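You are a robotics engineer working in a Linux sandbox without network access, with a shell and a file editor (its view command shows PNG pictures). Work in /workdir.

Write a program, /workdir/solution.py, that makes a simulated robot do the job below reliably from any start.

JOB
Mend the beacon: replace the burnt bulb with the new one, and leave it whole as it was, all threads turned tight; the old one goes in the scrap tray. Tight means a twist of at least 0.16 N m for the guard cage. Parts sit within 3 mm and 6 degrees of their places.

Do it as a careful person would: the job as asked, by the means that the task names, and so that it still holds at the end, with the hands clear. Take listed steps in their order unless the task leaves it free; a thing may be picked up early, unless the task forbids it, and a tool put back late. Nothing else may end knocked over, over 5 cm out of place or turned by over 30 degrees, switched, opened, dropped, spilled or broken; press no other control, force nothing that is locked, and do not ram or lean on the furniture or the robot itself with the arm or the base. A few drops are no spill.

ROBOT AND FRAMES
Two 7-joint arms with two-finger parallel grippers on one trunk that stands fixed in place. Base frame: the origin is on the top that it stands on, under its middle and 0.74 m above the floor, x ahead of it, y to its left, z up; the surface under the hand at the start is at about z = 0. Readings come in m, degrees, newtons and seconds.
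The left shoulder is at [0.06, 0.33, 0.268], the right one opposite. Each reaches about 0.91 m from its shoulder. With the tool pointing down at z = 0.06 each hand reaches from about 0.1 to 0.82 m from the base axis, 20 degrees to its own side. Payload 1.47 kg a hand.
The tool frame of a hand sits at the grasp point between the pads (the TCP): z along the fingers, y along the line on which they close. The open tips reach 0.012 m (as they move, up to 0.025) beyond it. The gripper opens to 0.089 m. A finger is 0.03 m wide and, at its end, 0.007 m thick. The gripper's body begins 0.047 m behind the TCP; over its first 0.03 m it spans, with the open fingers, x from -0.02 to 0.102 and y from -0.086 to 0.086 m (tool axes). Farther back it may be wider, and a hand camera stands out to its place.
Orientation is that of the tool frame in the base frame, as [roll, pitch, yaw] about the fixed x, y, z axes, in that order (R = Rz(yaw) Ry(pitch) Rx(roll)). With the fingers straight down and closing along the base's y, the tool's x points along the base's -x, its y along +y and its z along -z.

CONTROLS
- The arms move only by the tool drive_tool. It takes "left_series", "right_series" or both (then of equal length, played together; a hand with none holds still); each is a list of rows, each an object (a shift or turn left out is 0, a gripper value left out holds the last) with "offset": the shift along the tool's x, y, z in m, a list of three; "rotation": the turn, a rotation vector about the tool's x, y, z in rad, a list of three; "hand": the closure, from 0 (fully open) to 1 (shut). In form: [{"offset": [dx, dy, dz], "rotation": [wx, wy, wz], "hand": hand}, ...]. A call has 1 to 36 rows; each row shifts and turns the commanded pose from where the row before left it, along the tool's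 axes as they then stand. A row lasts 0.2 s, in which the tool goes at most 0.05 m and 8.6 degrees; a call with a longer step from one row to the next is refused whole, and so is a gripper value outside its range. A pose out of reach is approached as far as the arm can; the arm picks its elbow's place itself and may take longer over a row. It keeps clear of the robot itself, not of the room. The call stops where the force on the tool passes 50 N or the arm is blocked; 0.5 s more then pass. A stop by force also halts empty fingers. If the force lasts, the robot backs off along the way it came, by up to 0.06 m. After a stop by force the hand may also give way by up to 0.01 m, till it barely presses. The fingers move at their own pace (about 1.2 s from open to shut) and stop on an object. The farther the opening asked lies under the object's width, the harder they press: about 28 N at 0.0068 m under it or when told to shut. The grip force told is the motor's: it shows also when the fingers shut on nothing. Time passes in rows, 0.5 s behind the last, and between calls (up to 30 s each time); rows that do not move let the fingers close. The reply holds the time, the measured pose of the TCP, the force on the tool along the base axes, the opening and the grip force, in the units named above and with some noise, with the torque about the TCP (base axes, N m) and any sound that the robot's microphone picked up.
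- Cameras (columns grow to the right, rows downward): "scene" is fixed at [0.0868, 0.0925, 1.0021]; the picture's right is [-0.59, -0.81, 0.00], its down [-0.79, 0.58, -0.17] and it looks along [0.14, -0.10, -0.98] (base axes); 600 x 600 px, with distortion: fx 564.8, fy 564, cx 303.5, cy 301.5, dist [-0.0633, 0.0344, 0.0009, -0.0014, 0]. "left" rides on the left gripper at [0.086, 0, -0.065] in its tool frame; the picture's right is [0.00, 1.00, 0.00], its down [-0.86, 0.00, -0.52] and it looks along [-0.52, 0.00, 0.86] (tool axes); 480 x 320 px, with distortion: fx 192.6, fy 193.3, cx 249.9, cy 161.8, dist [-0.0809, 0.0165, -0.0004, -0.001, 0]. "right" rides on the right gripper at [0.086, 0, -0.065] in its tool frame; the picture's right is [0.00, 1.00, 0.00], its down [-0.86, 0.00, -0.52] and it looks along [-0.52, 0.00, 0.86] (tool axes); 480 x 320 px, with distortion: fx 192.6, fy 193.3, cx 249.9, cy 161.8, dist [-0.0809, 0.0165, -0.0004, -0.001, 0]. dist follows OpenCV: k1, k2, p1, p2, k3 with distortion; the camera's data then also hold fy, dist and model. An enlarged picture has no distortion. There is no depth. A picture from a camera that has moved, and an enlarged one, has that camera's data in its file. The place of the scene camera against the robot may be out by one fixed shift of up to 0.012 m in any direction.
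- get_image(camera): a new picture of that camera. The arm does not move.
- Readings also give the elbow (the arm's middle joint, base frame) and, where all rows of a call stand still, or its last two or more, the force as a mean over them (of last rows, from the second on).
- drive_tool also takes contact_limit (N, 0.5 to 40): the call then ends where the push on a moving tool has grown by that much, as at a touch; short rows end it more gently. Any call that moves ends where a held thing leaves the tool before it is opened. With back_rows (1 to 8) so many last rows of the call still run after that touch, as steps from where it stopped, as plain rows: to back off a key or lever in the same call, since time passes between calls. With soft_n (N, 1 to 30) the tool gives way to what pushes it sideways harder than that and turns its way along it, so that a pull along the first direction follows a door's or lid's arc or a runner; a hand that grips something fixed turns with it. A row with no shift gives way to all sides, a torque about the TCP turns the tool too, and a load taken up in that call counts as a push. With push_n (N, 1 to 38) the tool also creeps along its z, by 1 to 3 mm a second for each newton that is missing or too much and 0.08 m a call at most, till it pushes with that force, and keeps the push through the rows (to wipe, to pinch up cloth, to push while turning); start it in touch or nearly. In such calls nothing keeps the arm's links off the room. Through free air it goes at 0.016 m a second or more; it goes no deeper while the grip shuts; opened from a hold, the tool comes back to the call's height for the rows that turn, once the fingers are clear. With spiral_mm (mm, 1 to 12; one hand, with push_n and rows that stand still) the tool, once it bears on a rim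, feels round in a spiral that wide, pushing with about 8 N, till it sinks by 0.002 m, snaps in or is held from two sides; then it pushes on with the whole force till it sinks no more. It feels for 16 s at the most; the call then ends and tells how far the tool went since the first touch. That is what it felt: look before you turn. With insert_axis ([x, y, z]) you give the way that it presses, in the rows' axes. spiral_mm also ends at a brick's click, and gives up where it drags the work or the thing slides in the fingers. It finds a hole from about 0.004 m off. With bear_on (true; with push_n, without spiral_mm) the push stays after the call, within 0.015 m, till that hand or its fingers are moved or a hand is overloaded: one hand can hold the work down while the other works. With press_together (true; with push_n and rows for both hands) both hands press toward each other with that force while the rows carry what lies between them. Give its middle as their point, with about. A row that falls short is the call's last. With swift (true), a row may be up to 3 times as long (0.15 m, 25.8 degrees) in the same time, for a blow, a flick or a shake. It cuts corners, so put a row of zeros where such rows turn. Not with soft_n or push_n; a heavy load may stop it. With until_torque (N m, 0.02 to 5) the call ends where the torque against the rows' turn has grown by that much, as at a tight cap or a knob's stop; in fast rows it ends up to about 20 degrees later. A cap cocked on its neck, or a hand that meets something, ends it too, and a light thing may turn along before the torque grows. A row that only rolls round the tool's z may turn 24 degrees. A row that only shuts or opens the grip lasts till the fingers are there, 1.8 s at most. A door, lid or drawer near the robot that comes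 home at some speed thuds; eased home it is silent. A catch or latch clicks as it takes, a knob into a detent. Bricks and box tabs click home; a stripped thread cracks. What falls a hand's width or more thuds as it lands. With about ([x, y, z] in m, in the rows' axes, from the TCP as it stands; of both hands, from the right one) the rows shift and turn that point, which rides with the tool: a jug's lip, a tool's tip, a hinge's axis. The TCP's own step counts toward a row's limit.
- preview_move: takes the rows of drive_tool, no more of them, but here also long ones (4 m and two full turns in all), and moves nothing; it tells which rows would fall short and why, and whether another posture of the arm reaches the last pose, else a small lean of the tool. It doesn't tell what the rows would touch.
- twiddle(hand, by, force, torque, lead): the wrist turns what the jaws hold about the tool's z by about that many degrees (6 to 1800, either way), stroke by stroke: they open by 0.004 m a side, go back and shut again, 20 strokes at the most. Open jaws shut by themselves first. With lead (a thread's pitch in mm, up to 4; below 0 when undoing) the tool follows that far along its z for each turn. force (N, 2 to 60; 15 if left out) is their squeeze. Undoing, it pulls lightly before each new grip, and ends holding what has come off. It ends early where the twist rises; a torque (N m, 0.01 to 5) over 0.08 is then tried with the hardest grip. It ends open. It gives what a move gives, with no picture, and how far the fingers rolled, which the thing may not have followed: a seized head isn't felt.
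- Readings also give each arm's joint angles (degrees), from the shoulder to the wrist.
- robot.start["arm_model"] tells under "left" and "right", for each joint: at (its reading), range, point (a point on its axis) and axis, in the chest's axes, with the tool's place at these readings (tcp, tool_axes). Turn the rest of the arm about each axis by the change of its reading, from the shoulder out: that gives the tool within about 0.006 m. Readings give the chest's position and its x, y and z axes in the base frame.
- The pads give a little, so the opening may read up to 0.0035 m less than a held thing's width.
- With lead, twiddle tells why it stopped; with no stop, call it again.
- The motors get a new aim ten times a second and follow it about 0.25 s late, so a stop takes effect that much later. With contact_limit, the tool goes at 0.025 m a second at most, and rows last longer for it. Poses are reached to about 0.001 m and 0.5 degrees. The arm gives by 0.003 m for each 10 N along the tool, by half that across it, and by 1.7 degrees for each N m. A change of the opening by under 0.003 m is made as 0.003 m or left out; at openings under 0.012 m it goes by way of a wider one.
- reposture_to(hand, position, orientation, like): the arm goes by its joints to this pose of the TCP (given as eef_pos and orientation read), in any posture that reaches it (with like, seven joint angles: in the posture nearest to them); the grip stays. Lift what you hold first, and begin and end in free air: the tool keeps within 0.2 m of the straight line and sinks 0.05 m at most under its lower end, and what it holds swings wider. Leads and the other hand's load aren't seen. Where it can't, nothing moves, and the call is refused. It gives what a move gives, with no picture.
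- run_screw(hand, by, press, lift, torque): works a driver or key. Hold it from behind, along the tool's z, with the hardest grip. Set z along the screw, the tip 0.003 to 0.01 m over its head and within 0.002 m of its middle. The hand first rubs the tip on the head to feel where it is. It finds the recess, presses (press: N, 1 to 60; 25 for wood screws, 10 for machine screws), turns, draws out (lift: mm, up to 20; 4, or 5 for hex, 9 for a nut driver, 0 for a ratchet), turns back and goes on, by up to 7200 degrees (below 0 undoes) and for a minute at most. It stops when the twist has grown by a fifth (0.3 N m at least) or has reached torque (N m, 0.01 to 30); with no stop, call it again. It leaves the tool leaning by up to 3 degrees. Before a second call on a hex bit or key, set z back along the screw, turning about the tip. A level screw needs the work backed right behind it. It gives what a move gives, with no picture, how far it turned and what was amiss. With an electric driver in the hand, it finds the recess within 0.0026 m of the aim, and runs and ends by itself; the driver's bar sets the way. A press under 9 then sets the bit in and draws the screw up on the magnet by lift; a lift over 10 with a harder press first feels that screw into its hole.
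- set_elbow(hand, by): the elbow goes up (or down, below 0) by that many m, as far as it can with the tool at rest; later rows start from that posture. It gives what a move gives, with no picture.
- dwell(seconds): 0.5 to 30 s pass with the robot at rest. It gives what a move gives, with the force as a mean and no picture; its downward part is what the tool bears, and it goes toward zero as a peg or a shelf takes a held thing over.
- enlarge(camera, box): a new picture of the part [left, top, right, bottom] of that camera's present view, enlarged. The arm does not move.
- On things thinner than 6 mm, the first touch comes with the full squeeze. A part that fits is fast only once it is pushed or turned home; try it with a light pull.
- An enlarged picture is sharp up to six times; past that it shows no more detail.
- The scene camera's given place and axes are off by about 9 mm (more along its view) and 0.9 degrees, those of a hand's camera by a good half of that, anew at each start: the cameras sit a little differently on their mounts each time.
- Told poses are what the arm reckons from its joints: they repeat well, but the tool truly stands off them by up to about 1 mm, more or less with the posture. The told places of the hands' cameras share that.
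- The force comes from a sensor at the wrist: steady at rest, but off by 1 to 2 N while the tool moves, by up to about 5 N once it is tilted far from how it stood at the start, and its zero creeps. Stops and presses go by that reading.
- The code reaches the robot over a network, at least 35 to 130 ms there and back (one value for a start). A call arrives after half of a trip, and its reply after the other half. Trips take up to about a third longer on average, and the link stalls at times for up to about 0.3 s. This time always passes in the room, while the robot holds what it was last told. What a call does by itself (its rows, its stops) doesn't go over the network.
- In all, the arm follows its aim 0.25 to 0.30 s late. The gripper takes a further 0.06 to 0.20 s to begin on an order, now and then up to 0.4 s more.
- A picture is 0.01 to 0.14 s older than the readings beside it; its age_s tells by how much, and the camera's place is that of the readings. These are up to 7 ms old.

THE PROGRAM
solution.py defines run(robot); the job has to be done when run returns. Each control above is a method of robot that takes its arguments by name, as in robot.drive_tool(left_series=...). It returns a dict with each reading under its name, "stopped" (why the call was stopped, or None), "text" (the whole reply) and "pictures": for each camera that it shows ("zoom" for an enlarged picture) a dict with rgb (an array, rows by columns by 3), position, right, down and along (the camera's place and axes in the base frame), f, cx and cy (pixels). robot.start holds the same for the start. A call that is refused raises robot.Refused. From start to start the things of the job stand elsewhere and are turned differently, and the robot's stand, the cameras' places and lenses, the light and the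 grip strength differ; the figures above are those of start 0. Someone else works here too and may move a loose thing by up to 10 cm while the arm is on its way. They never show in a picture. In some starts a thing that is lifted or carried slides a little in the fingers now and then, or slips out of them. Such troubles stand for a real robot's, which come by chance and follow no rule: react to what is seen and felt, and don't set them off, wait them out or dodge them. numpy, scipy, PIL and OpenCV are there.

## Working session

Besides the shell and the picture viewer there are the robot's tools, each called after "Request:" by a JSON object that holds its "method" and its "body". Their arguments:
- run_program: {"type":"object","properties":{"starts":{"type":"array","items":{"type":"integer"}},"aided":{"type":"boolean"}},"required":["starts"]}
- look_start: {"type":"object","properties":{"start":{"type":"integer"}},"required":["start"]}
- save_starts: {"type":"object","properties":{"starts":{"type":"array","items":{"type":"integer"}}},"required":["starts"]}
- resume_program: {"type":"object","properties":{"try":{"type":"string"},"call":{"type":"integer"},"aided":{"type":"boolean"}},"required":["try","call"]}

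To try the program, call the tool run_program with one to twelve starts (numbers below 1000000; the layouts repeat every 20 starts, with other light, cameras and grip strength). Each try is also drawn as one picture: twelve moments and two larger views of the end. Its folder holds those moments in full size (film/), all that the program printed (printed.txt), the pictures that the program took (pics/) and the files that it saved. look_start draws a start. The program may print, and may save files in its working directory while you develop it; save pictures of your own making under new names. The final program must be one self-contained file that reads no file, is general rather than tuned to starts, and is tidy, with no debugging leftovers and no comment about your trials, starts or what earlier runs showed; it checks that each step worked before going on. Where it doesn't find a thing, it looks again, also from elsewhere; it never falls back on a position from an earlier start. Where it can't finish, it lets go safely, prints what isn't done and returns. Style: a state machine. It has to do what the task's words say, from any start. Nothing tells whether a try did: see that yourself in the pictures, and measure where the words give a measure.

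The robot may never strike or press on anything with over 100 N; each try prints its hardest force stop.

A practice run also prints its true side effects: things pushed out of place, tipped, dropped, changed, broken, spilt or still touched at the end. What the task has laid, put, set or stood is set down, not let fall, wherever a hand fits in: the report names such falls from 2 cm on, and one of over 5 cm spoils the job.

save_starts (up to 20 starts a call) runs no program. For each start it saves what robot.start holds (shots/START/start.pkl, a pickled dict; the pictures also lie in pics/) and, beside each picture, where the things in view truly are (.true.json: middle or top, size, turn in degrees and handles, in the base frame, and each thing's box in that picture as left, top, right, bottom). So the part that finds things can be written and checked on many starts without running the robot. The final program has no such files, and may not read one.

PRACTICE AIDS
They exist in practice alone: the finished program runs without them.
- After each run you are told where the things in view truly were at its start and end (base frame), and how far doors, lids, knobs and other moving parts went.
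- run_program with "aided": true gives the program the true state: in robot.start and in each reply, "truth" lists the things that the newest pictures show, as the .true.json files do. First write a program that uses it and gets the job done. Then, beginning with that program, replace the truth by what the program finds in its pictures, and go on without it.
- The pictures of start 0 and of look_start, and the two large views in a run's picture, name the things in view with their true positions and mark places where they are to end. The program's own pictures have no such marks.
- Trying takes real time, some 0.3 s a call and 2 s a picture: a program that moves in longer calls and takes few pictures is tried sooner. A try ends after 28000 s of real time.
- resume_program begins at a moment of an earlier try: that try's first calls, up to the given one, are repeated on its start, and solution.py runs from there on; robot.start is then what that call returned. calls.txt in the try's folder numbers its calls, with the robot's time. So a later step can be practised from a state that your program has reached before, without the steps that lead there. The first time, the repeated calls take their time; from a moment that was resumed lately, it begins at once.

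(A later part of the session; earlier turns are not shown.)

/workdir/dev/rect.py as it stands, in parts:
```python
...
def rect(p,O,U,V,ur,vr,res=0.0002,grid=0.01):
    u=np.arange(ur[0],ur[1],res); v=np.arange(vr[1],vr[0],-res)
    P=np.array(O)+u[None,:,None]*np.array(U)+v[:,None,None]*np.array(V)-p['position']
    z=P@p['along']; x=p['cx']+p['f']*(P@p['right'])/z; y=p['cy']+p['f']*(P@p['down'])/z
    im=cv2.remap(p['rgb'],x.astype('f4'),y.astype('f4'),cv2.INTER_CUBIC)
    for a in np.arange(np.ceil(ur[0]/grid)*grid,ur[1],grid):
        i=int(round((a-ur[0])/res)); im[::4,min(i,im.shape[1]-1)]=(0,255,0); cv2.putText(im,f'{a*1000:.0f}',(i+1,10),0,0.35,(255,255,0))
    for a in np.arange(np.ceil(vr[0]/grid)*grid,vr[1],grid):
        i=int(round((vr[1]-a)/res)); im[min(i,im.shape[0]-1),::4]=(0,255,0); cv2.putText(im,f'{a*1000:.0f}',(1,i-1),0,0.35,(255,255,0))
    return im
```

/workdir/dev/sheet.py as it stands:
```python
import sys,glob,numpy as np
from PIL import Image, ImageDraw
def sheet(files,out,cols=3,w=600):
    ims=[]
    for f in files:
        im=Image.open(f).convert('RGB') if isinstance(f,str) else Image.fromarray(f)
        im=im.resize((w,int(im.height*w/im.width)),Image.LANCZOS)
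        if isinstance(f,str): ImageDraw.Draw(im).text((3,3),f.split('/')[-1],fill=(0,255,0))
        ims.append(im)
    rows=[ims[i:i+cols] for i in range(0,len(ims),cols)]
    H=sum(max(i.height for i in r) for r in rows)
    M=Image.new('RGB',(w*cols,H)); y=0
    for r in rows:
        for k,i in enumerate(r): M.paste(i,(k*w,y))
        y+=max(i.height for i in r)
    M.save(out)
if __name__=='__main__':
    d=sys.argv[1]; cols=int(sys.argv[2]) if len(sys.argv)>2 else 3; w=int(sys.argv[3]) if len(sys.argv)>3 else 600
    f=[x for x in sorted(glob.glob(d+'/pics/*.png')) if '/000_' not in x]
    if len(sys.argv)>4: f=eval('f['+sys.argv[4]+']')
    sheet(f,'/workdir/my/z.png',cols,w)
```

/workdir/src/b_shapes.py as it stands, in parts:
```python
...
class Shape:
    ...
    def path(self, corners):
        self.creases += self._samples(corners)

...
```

View /workdir/my/z.png

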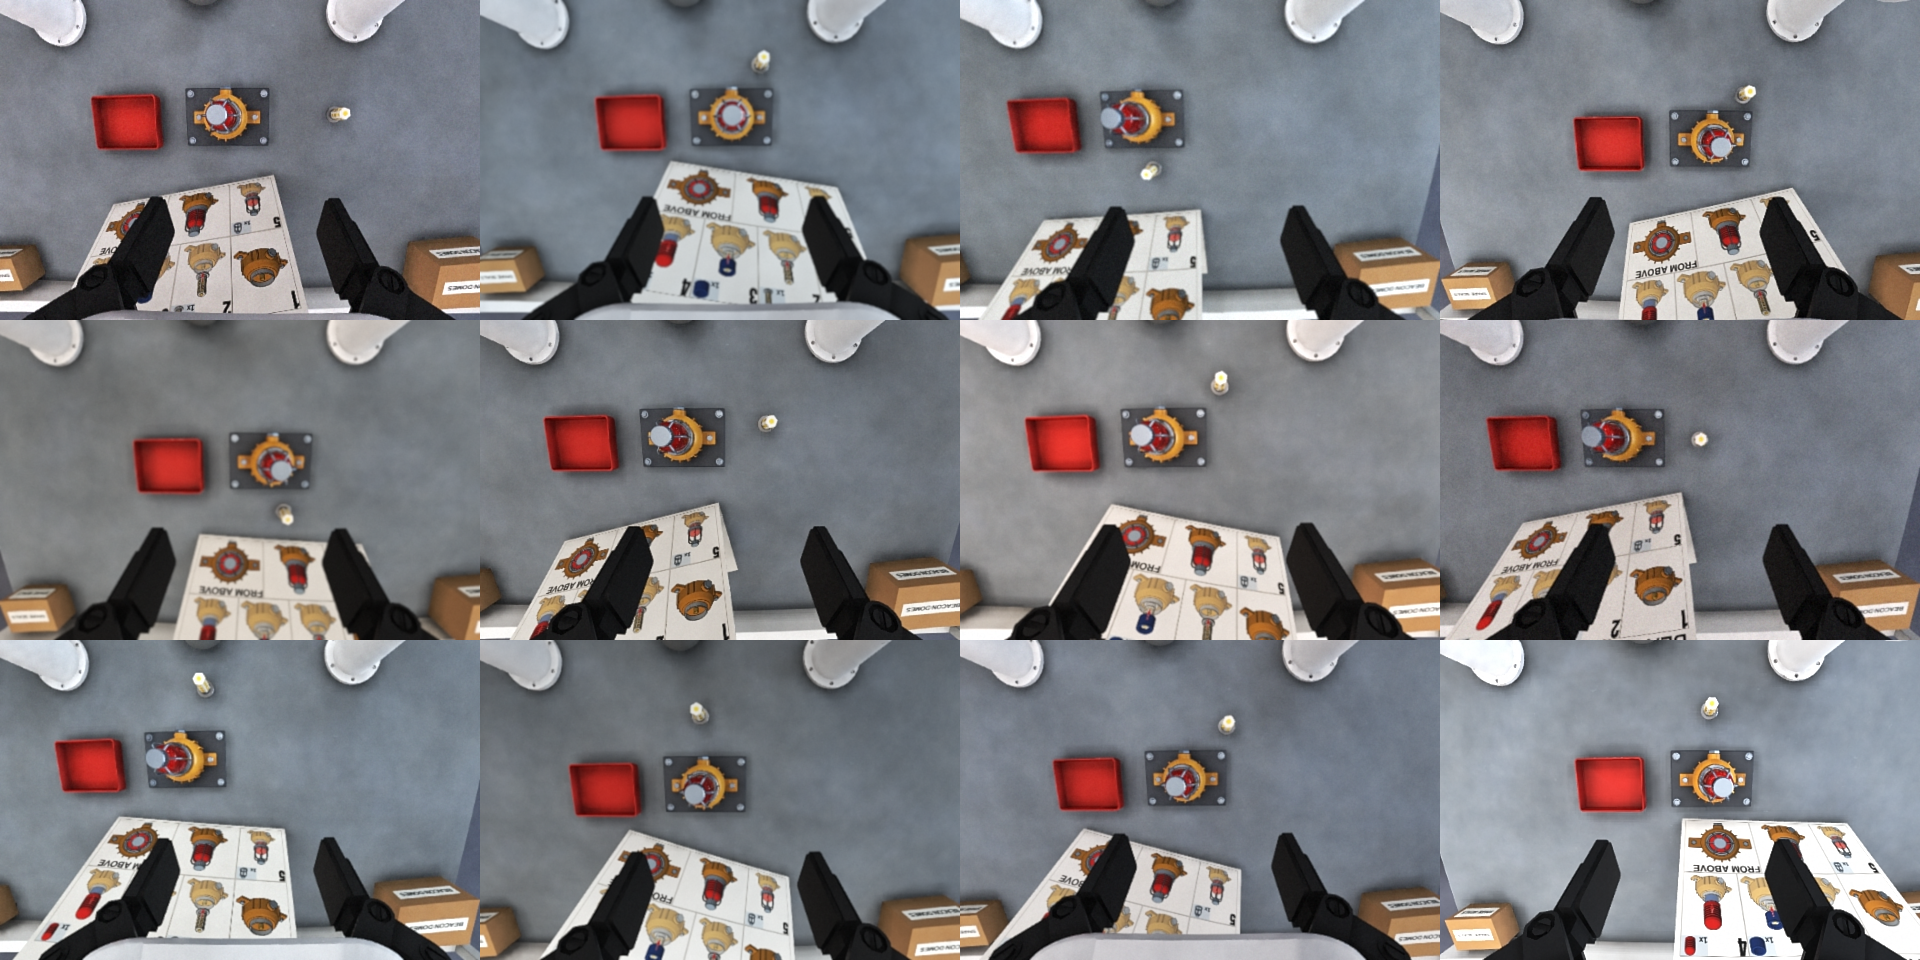

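```bash
cd /workdir; ls runs/014_start9 runs/014_start9/film; python3 - <<'E'
import sys; sys.path.insert(0,'dev')
from sheet import sheet
import glob
f=sorted(glob.glob('runs/014_start9/film/*'))
sheet([f[1],f[-1],f[-2],sorted(glob.glob('runs/014_start5/film/*'))[-1]],'my/z.png',2,800)
E
```

```text
runs/014_start9:
calls.txt
film
film.png
log.txt
pics
printed.txt
shots.pkl
solution.py

runs/014_start9/film:
00_0s.png
01_4s.png
02_17s.png
03_22s.png
04_31s.png
05_43s.png
06_52s.png
07_65s.png
08_74s.png
09_80s.png
10_87s.png
11_87s.png
```

View /workdir/my/z.png

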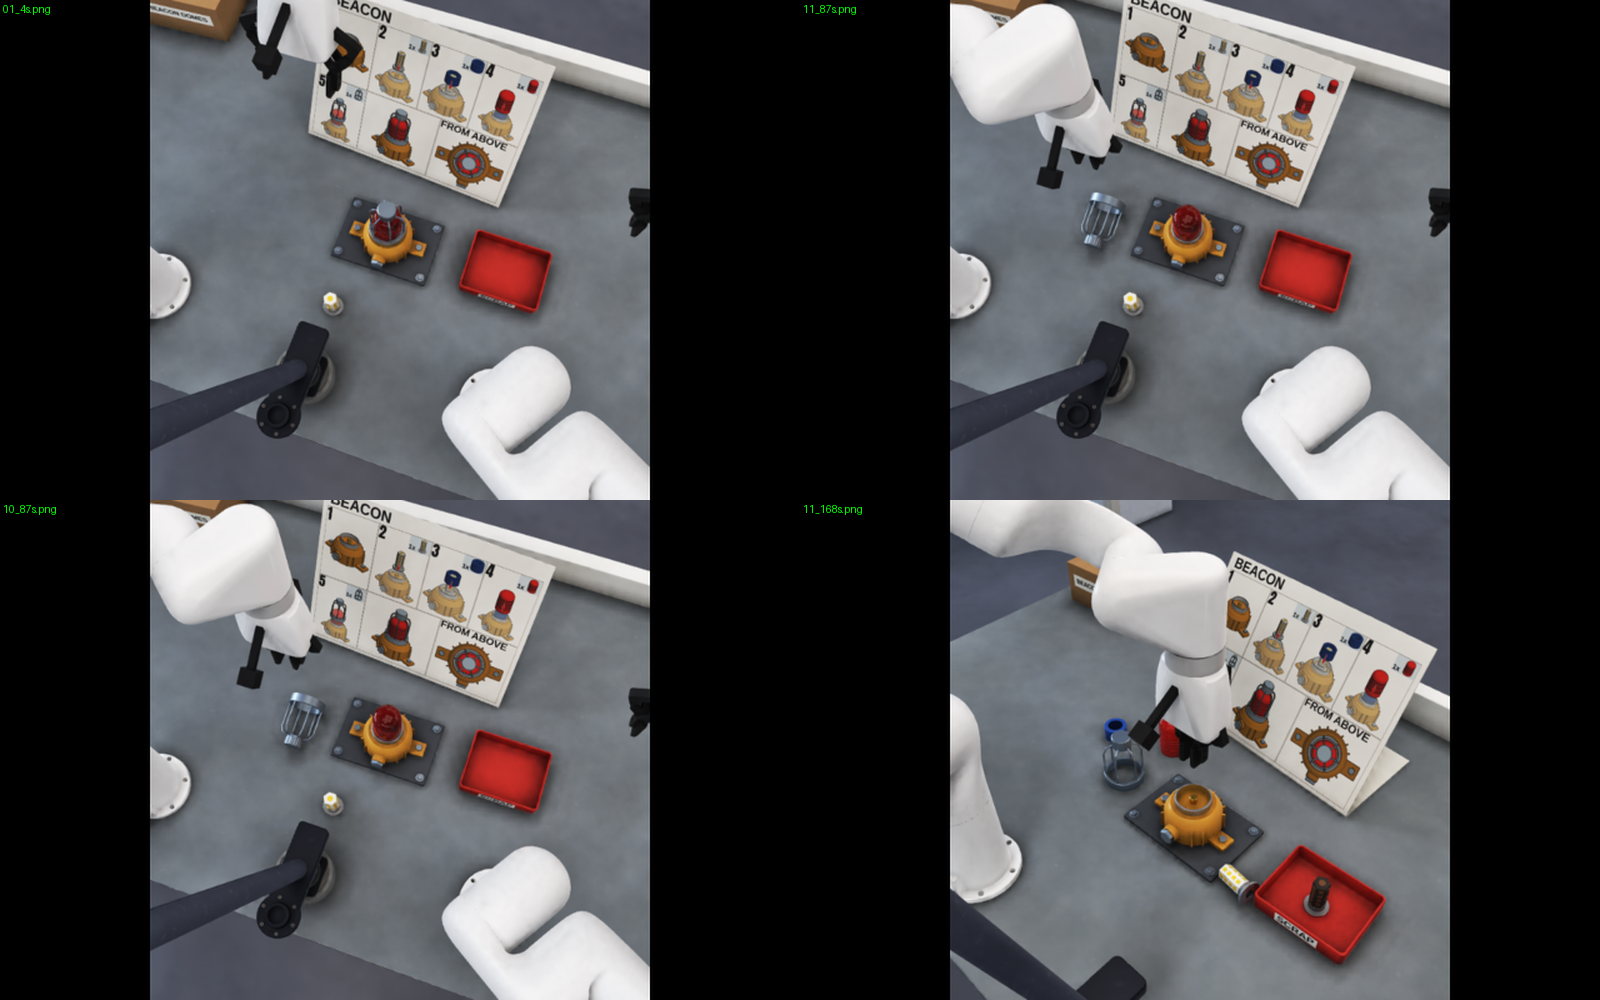

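```bash
cd /workdir/src; cat > a_geometry.py <<'E'
"""Mends the beacon: takes it apart, swaps the bulb, and builds it up again with the cage turned tight.

Things are found by fitting models of their edges to the pictures of the hand's camera. A state machine moves one
part at a time and decides on each move from where the parts were last seen, so a part that has been shifted or has
slipped is simply found again and dealt with from where it is.
"""
import itertools

import cv2
import numpy as np
from scipy.spatial.transform import Rotation

MM = 0.001
UP = np.array([0.0, 0.0, 1.0])


# ---------------------------------------------------------------- geometry

def unit(v):
    return v / np.maximum(np.linalg.norm(v, axis=-1, keepdims=True), 1e-12)


def frame(position=(0, 0, 0), rotation=None):
    """A 4 x 4 pose."""
    pose = np.eye(4)
    pose[:3, 3] = position
    if rotation is not None:
        pose[:3, :3] = rotation
    return pose


def inverse(pose):
    return frame(-pose[:3, :3].T @ pose[:3, 3], pose[:3, :3].T)


def apply(pose, points):
    return np.asarray(points) @ pose[:3, :3].T + pose[:3, 3]


def turned(axis, degrees):
    return frame(rotation=Rotation.from_euler(axis, degrees, degrees=True).as_matrix())


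def twist(x):
    """The pose for a shift x[:3] and a rotation vector x[3:]."""
    return frame(x[:3], Rotation.from_rotvec(x[3:6]).as_matrix())


def shifted(pose, shift):
    return frame(shift) @ pose


def angle_between(a, b):
    return np.degrees(np.arccos(np.clip(unit(a) @ unit(b), -1, 1)))


def tilt(pose):
    return angle_between(pose[:3, 2], UP)


def bearing(v):
    return np.degrees(np.arctan2(v[1], v[0]))


def apart(a, b):
    """The distance between points as seen from above."""
    return np.linalg.norm(np.asarray(a)[..., :2] - np.asarray(b)[..., :2], axis=-1)


def wrap(angle, period=360):
    return (angle + period / 2) % period - period / 2


def grid(*ranges):
    return np.array(list(itertools.product(*ranges)), float)


def span(half, step):
    return np.arange(-round(half / step), round(half / step) + 1) * step


def between(low, high, step):
    return np.linspace(low, high, int(np.ceil(abs(high - low) / step)) + 1)


def circle(radius, z, step):
    a = between(0, 2 * np.pi, step / max(radius, step))[:-1]
    return np.c_[radius * np.cos(a), radius * np.sin(a), np.full(len(a), z)]


E
cat > b_shapes.py <<'E'
# ---------------------------------------------------------------- shapes

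class Shape:
    """What shows of a thing and what room it takes, given in mm in its own frame."""

    def __init__(self, spacing):
        self.spacing = spacing
        self.creases, self.walls, self.wires = np.zeros((0, 6)), np.zeros((0, 6)), np.zeros((0, 7))
        self.patches, self.cloud = np.zeros((0, 3)), np.zeros((0, 3))
        self.caps, self.solids = [], []

    def _samples(self, corners):
        corners, samples = np.array(corners, float), []
        for a, b in zip(corners, corners[1:]):
            n = max(1, round(np.linalg.norm(b - a) / self.spacing))
            samples += [np.r_[(a + (b - a) * (k + 0.5) / n) * MM, unit(b - a)] for k in range(n)]
        return np.array(samples)

    def path(self, corners):
        self.creases = np.vstack([self.creases, self._samples(corners)])

    def ring(self, radius, z, centre=(0, 0), sides=None):
        """A level circle, or a polygon with a side across x and this radius to its corners."""
        sides = sides or max(16, round(2 * np.pi * radius / self.spacing))
        angles = (np.arange(sides + 1) + 0.5) * 2 * np.pi / sides
        self.path([(centre[0] + radius * np.cos(a), centre[1] + radius * np.sin(a), z) for a in angles])

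    def rectangle(self, x, y, z):
        self.path([(x, y, z), (-x, y, z), (-x, -y, z), (x, -y, z), (x, y, z)])

    def wire(self, corners, radius):
        samples = self._samples(corners)
        self.wires = np.vstack([self.wires, np.c_[samples, np.full(len(samples), radius * MM)]])

    def wall(self, radius, low, high):
        """A cylinder whose outline shows."""
        self.walls = np.vstack([self.walls, self._samples([(radius, 0, low), (radius, 0, high)])])

    def cap(self, radius, low, high):
        """The upper half of a spheroid whose outline shows."""
        self.caps.append((np.array([radius, radius, high - low]) * MM, low * MM * UP))

    def solid(self, profile, bore=-1.0):
        """A turned body, as (radius, z) upward, which hides what is behind it."""
        self.solids.append((np.array(profile, float) * MM, bore * MM))

    def paint(self, *points):
        """Points that show the thing's colour."""
        self.patches = np.vstack([self.patches, np.vstack(points) * MM])

    def fill(self, *points):
        """Points on the bounds of the room that the thing takes."""
        self.cloud = np.vstack([self.cloud, np.vstack(points) * MM])

    def envelope(self, profile):
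        for (r0, z0), (r1, z1) in zip(profile, profile[1:]):
            for s in between(0, 1, 3 / np.hypot(r1 - r0, z1 - z0)):
                self.fill(circle(r0 + s * (r1 - r0), z0 + s * (z1 - z0), 3))

    def slab(self, x, y, z):
        self.fill(grid(between(-x, x, 2.5), between(-y, y, 2.5), [z]))

    def hides(self, points, eye, depth=0.1):
        """Which of the points the solids hide from the eye."""
        steps = np.r_[1 * MM, 2 * MM, np.arange(3 * MM, depth, 3 * MM)]
        rays = points[:, None] + steps[:, None] * unit(eye - points)[:, None]
        radius, z = np.hypot(rays[..., 0], rays[..., 1]), rays[..., 2]
        hidden = np.zeros(len(points), bool)
        for profile, bore in self.solids:
            outer = np.interp(z, profile[:, 1], profile[:, 0], left=0, right=0)
            hidden |= ((radius < outer - 0.3 * MM) & (radius > bore + 0.3 * MM)).any(axis=1)
        return hidden

    def edges(self, eye):
        """Points and directions of the edges and outlines, as they stand to the eye."""
        found = [self.creases]
        across = unit(np.cross(self.wires[:, 3:6], eye - self.wires[:, :3])) * self.wires[:, 6:]
        walls = self.walls[self.walls[:, 0] < np.hypot(*eye[:2])]
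        for side in (-1, 1):
            found.append(np.c_[self.wires[:, :3] + side * across, self.wires[:, 3:6]])
            a = np.arctan2(eye[1], eye[0]) + side * np.arccos(walls[:, 0] / np.hypot(*eye[:2]))
            found.append(np.c_[walls[:, 0] * np.cos(a), walls[:, 0] * np.sin(a), walls[:, 2:]])
        for radii, centre in self.caps:
            toward = (eye - centre) / radii
            share = min(1 / (toward @ toward), 0.9)
            u = unit(np.cross(toward, UP + 1e-6))
            v, a = np.cross(unit(toward), u), np.radians(np.arange(0, 360, 4))[:, None]
            rim = share * toward + np.sqrt(1 - share) * (np.cos(a) * u + np.sin(a) * v)
            found.append(np.c_[centre + rim * radii, unit((np.cos(a) * v - np.sin(a) * u) * radii)][rim[:, 2] > 0])
        return np.hsplit(np.vstack(found), 2)


def beacon_shape():
    shape = Shape(3.0)
    shape.rectangle(94.8, 65, 5.5)
    for side in (-1, 1):
        shape.ring(8, 9, (side * 82, 52))
        shape.ring(8, 9, (side * 82, -52))
        shape.path([(side * x, y, 15) for x, y in ((54, -13.6), (73.8, -13.6), (73.8, 13.6), (54, 13.6))])
        shape.ring(6.1, 21.7, (side * 62, 0), sides=6)
        shape.fill(circle(7, 13, 3) + (side * 82, 52, 0), circle(7, 13, 3) + (side * 82, -52, 0))
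    shape.ring(29, 69.5)
    shape.ring(26, 69.5)
    shape.solid([(54, 0), (54, 38), (49, 48), (43, 57.5)])
    shape.solid([(29, 57), (29, 69.2)], bore=26)
    shape.paint(circle(48, 51, 12))
    shape.slab(95, 65, 6)
    shape.slab(74, 14, 22)
    shape.slab(14, 72, 40)
    shape.envelope([(56, 0), (55, 40), (43, 58), (29, 58), (29, 70), (0, 70)])
    return shape


def cage_shape():
    shape = Shape(2.0)
    for radius, z in ((34, 0), (34, 15.3), (29.3, 0), (29.3, 15.3), (16.3, 77), (14.8, 96)):
        shape.ring(radius, z)
    shape.wall(34, 0, 15.3)
    shape.wall(16.3, 77, 94)
    for angle in range(0, 360, 60):
        shape.wire(apply(turned("z", angle), [(31.7, 0, 17), (31.7, 0, 62), (25.9, 0, 74), (17, 0, 77.4)]), 1.6)
    shape.solid([(34, 0.3), (34, 15)], bore=29.3)
    shape.solid([(16.3, 77.3), (16.3, 94), (14.8, 95.7)])
    shape.paint(circle(16.5, 85, 6), circle(9, 96, 6))
    shape.envelope([(34, 0), (34, 62), (27, 76), (16, 80), (16, 96), (0, 96)])
    return shape


def dome_shape():
    shape = Shape(2.0)
    shape.ring(25.3, 0)
    shape.wall(25.8, 0, 57)
    shape.cap(25.1, 58, 75.3)
    shape.solid([(25.2, 0.3), (25.2, 55), (23, 62), (17.5, 68), (9, 72)])
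    shape.paint(circle(25.4, 25, 12), circle(25.4, 45, 12), circle(18, 69, 12))
    shape.envelope([(26, 0), (26, 60), (18, 70), (0, 75)])
    return shape


def collar_shape():
    shape = Shape(2.0)
    for z in (0, 26):
        shape.ring(20.4, z)
        shape.ring(13.3, z)
        shape.paint(circle(17, z, 8))
    shape.wall(20.4, 0, 26)
    shape.solid([(20.4, 0.3), (20.4, 25.7)], bore=13.3)
    shape.paint(circle(20.5, 16, 8))
    shape.envelope([(20.5, 0), (20.5, 26), (0, 26)])
    return shape


def bulb_shape():
    shape = Shape(1.5)
    for radius, z in ((18.4, 0), (18.4, 4.6), (4.9, 58.3)):
        shape.ring(radius, z)
    shape.ring(12.5, 57.6, sides=6)
    for angle in range(0, 360, 60):
        shape.path(apply(turned("z", angle + 30), [(12.5, 0, 14), (12.5, 0, 57.6)]))
        for z in (22.2, 32.2, 42.2, 52.2):
            chip = [(11.3, 3.2 * a, z + 3.6 * b) for a, b in ((-1, -1), (1, -1), (1, 1), (-1, 1), (-1, -1))]
            shape.path(apply(turned("z", angle), chip))
    shape.solid([(18.4, 0.3), (18.4, 4.3)])
    shape.solid([(11.3, 3), (11.3, 57.3)])
    shape.paint(circle(11.6, 27, 5), circle(11.6, 37, 5), circle(11.6, 47, 5), circle(8, 58, 8))
    shape.envelope([(19, 0), (19, 5), (12.5, 5), (12.5, 58), (0, 58)])
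    return shape


def tray_shape():
    shape = Shape(4.0)
    shape.rectangle(74.5, 59.5, 29)
    shape.paint(grid([-50, -25, 0, 25, 50], [-35, 0, 35], [4]))
    shape.slab(72, 57, 4)
    for side in (-1, 1):
        shape.fill(grid([side * 72, side * 75], between(-60, 60, 2.5), [30]),
                   grid(between(-75, 75, 2.5), [side * 57, side * 60], [30]))
    return shape


def leaflet_shape():
    """An easel that faces its own -y."""
    shape = Shape(8.0)
    foot, head = np.array([0, -96.5, 1]), np.array([0, 36, 265])
    width = np.array([210, 0, 0])
    shape.path([head - width, foot - width, foot + width, head + width])
    shape.paint([foot + a * width + b * (head - foot) for a, b in grid(span(0.9, 0.15), [0.08, 0.3, 0.5])])
    shape.fill([foot + a * width + b * (head - foot) for a, b in grid(span(1, 0.0125), between(0, 1, 0.02))])
    shape.fill(grid(between(-210, 210, 2.5), between(36, 97, 2.5), [265]))
    return shape


E
cat > c_vision.py <<'E'
# ---------------------------------------------------------------- vision

COARSE = np.array([5, 4, 3, 2, 1.5, 1, 1, 0.7]) * MM    # how far edges are looked for, round by round of a fit
FINE = np.array([2, 1.5, 1, 1, 0.7, 0.6]) * MM
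HELD = 0.01                                             # the spread of what a fit may not change

COLOURS = {                                             # red, green and blue are shares of the table's grey
    "orange": lambda r, g, b: (r - b > 0.45 * r) & (g - b > 0.2 * r),
    "red": lambda r, g, b: (r - g > 0.3 * r + 0.05) & (g - b < 0.2 * r),
    "blue": lambda r, g, b: b - r > 0.35 * b + 0.03,
    "light": lambda r, g, b: (r > 1.1) & (g > 0.95) & (r > 0.9 * b),
    "dark": lambda r, g, b: (g < 0.72) & (b < 0.65) & (r - g < 0.5),
    "steel": lambda r, g, b: (r < 1.15 * b) & (r > 0.55 * b) & (g > 0.3),
}


def finger_reach(opening):
    """How far the tips stand beyond the TCP; their links swing as they close."""
    return np.sqrt(0.055 ** 2 - (opening / 2 - 0.009) ** 2) - 0.030


def finger_boxes(opening):
    """Corners (low, high) of boxes round the fingers and the palm, in the tool frame."""
    half, tip = opening / 2, finger_reach(opening)
    boxes = [((-0.025, -0.09, -0.08), (0.022, 0.09, -0.045))]
    for depth, outer, bottom in ((0.016, half + 0.009, tip), (0.016, half + 0.017, tip - 0.012),
                                 (0.02, half + 0.03, tip - 0.036), (0.02, 0.086, tip - 0.05)):
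        boxes.append(((-depth, half, -0.08), (depth, outer, bottom)))
        boxes.append(((-depth, -outer, -0.08), (depth, -half, bottom)))
    return np.array(boxes)


class View:
    """An undistorted picture from a hand's camera; mount is the correction to that camera's told place."""

    def __init__(self, picture, mount, tool, opening, grey=None):
        self.told = frame(picture["position"], np.column_stack([picture[k] for k in ("right", "down", "along")]))
        self.mount, self.tool = mount, tool
        self.focal, self.centre = picture["f"], np.array([picture["cx"], picture["cy"]])
        self.rgb = cv2.GaussianBlur(picture["rgb"].astype(np.float32), (0, 0), 0.9)
        self.size = np.array(self.rgb.shape[1::-1])
        self.gradients = [cv2.Sobel(self.rgb, cv2.CV_32F, *order, scale=1 / 8) for order in ((1, 0), (0, 1))]
        self.faintest = max(2.0, 2.5 * np.median(np.linalg.norm(np.dstack(self.gradients), axis=2)))
        self.hand_depth = self._hand_depth(opening)
        self.grey = np.median(self.rgb[np.isinf(self.hand_depth)], axis=0) if grey is None else grey
        self.edge_distances = self._edge_distances()
        self.colours = {name: test(*np.moveaxis(self.rgb / self.grey, 2, 0)) for name, test in COLOURS.items()}

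    @property
    def pose(self):
        return self.told @ self.mount

    def _rays(self, pixels):
        return np.concatenate([(pixels - self.centre) / self.focal, np.ones_like(pixels[..., :1])], -1)

    def _hand_depth(self, opening):
        """For each pixel, the depth at which the hand blocks the view."""
        camera = inverse(self.tool) @ self.pose
        pixels = np.dstack(np.meshgrid(*(np.arange(0.5, n, 2) for n in self.size)))
        rays = self._rays(pixels) @ camera[:3, :3].T
        depth = np.full(rays.shape[:2], np.inf, np.float32)
        for box in finger_boxes(opening):
            cuts = (box - camera[:3, 3])[:, None, None] / np.where(rays == 0, 1e-9, rays)
            enter, leave = cuts.min(axis=0).max(axis=-1), cuts.max(axis=0).min(axis=-1)
            depth = np.where((0 < enter) & (enter < leave), np.minimum(depth, enter), depth)
        return cv2.erode(cv2.resize(depth, tuple(self.size.tolist()), interpolation=cv2.INTER_NEAREST), np.ones((3, 3)))

    def _edge_distances(self):
        """For each of eight directions, the distance in pixels to the nearest edge with that normal."""
        channel = np.hypot(*self.gradients).argmax(axis=2)[..., None]
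        dx, dy = (np.take_along_axis(g, channel, 2)[..., 0] for g in self.gradients)
        edges = cv2.Canny((dx * 32).astype(np.int16), (dy * 32).astype(np.int16),
                          24 * self.faintest, 40 * self.faintest, L2gradient=True) > 0
        normal = np.degrees(np.arctan2(dy, dx))
        return np.array([cv2.distanceTransform((~edges | (np.abs(wrap(normal - 22.5 * k, 180)) > 22)).astype(np.uint8),
                                               cv2.DIST_L2, 3) for k in range(8)])

    def pixels(self, points):
        """Pixels of points given in the camera's frame."""
        return self.centre + self.focal * points[..., :2] / np.maximum(points[..., 2:], 1e-3)

    def project(self, points):
        return self.pixels(apply(inverse(self.pose), points))

    def pixel_size(self, point):
        return np.linalg.norm(point - self.pose[:3, 3]) / self.focal

    def locate(self, points):
        """Rows and columns of the points, and which are in the picture and not behind the hand."""
        points = apply(inverse(self.pose), points)
        pixels = self.pixels(points)
        u, v = np.moveaxis(np.clip(pixels + 0.5, 0, self.size - 1).astype(int), -1, 0)
        inside = (u > 2) & (v > 2) & (u < self.size[0] - 3) & (v < self.size[1] - 3)
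        return v, u, inside & (points[..., 2] < self.hand_depth[v, u])

    def unhidden(self, points, shape, pose, others):
        """Which own-frame points of a shape neither it nor one of the other (shape, pose) pairs hides."""
        eye = self.pose[:3, 3]
        shown = ~shape.hides(points, apply(inverse(pose), eye))
        for other, place in others:
            shown &= ~other.hides(apply(inverse(place) @ pose, points), apply(inverse(place), eye), 0.18)
        return shown

    def outline(self, shape, pose, others=(), thinning=1):
        """The shape's unhidden edges at this pose: own-frame points, their pixels and their normals."""
        points, directions = (a[::thinning] for a in shape.edges(apply(inverse(pose), self.pose[:3, 3])))
        shown = self.unhidden(points, shape, pose, others)
        points, directions = points[shown], directions[shown]
        pixels = self.project(apply(pose, points))
        along = self.project(apply(pose, points + 1e-4 * directions)) - pixels
        return points, pixels, unit(along[:, ::-1] * [1, -1])

    def match(self, shape, pose, others, reach):
        """For each edge point in sight: the point, its pixel and normal, and the nearest edge's offset and weight."""
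        points, pixels, normals = self.outline(shape, pose, others)
        seen = self.locate(apply(pose, points))[2]
        points, pixels, normals = points[seen], pixels[seen], normals[seen]
        if not seen.any():
            return points, pixels, normals, np.zeros(0), np.zeros(0)
        steps = span(reach + 1, 0.5)
        line = (pixels[:, None] + steps[:, None] * normals[:, None]).astype(np.float32)
        dx, dy = (cv2.remap(g, line[..., 0], line[..., 1], cv2.INTER_LINEAR) for g in self.gradients)
        nx, ny = normals[:, 0, None, None], normals[:, 1, None, None]
        across, along = np.linalg.norm(dx * nx + dy * ny, axis=2), np.linalg.norm(dx * ny - dy * nx, axis=2)
        before, here, after = across[:, :-2], across[:, 1:-1], across[:, 2:]
        peak = (here >= before) & (here > after) & (here > self.faintest) & (here > 2 * along[:, 1:-1])
        weight = peak * here / (here + 3 * self.faintest)
        best = np.arange(len(pixels)), (weight * np.exp(-(steps[1:-1] / reach) ** 2)).argmax(axis=1)
        curvature = np.minimum(before[best] - 2 * here[best] + after[best], -1e-6)
        offset = steps[1:-1][best[1]] + np.clip(0.25 * (before[best] - after[best]) / curvature, -0.5, 0.5)
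        return points, pixels, normals, offset, weight[best]

    def coloured(self, thing, pose, shifts, others):
        """For each shift, how well the thing's place has its colour, from 0 to 1."""
        patches = thing.shape.patches[self.unhidden(thing.shape.patches, thing.shape, pose, others)]
        v, u, seen = self.locate(apply(pose, patches) + shifts[:, None])
        share = (self.colours[thing.colour][v, u] & seen).sum(axis=1) / np.maximum(seen.sum(axis=1), 3)
        return np.minimum(1, share / 0.55)

    def likeness(self, thing, pose, others=()):
        """How well the picture shows the thing at this pose, from 0 to 1."""
        reach = max(1.0, 0.5 * MM / self.pixel_size(pose[:3, 3]))
        *_, offset, weight = self.match(thing.shape, pose, others, reach)
        edges = np.sum((weight > 0) & (np.abs(offset) < reach)) / max(len(offset), 40)
        return edges * self.coloured(thing, pose, np.zeros((1, 3)), others)[0]

    def rough_likeness(self, thing, pose, shifts, tolerance, others):
        """A quick likeness for each of many shifts of one pose."""
        scores = self.coloured(thing, pose, shifts, others)
        likely = scores > 0.4
        if not likely.any():
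            return 0 * scores
        thinning = 1 + (len(thing.shape.creases) + 2 * len(thing.shape.wires)) // 170
        points, _, normals = self.outline(thing.shape, pose, others, thinning)
        bins = np.round(np.degrees(np.arctan2(normals[:, 1], normals[:, 0])) / 22.5).astype(int) % 8
        v, u, seen = self.locate(apply(pose, points) + shifts[likely, None])
        reach = max(2.0, tolerance / self.pixel_size(pose[:3, 3]))
        hits = np.maximum(0, 1 - (self.edge_distances[bins, v, u] / reach) ** 2) * seen
        scores[likely] *= hits.sum(axis=1) / np.maximum(seen.sum(axis=1), max(0.5 * len(points), 20))
        return scores * likely


def scan(views, thing, poses, shifts, tolerance, others=()):
    """Tries every pose with every shift; gives (score, pose) of each pose's best shift."""
    results = []
    for pose in poses:
        scores = np.mean([view.rough_likeness(thing, pose, shifts, tolerance, others) for view in views], axis=0)
        results.append((scores.max(), shifted(pose, shifts[scores.argmax()])))
    return results


def best(results, count=1):
    return sorted(results, key=lambda result: -result[0])[:count]


def adjust(sights, spread, reaches):
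    """Fits parameters x, expected within `spread` of zero, so that the edges of shapes meet those in pictures.

    Each sight is (view, shape, others, place); place(x) gives the shape's pose and the camera's mount.
    """
    x = np.zeros(len(spread))
    for reach in reaches:
        terms = []
        for view, shape, others, place in sights:
            pose, view.mount = place(x)
            size = view.pixel_size(pose[:3, 3])
            within = max(1.5, reach / size)
            points, pixels, normals, offset, weight = view.match(shape, pose, others, within)
            slopes = []
            for nudge in np.eye(len(x)) * 1e-5:
                moved, mount = place(x + nudge)
                slopes.append(((view.pixels(apply(inverse(view.told @ mount) @ moved, points)) - pixels)
                               * normals).sum(axis=1) / 1e-5)
            noise = 0.8 + 0.5 * MM / size
            terms.append(np.c_[np.transpose(slopes), offset, weight / noise ** 2, np.full(len(offset), within)])
        terms = np.vstack(terms)
        slopes, (offset, weight, within) = terms[:, :-3], terms[:, -3:].T
        step = np.zeros(len(x))
        for _ in range(4):
            robust = weight / (1 + (2.5 * (offset - slopes @ step) / within) ** 2)
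            step = np.linalg.solve(slopes.T @ (robust[:, None] * slopes) + np.diag(1 / np.square(spread)),
                                   slopes.T @ (robust * offset) - x / np.square(spread))
        x += step
    return x


def refine(views, thing, pose, spread, others=(), about=None, reaches=FINE):
    """Fits a pose that may shift (mm) and turn (degrees) by `spread` along the axes of the frame `about`.

    Gives (likeness, pose).
    """
    about = frame(pose[:3, 3]) if about is None else about
    local = inverse(about) @ pose
    sights = [(view, thing.shape, others, lambda x, mount=view.mount: (about @ twist(x) @ local, mount))
              for view in views]
    pose = about @ twist(adjust(sights, np.r_[np.multiply(spread[:3], MM), np.radians(spread[3:])], reaches)) @ local
    return np.mean([view.likeness(thing, pose, others) for view in views]), pose


E
```

```text
(no output)
```

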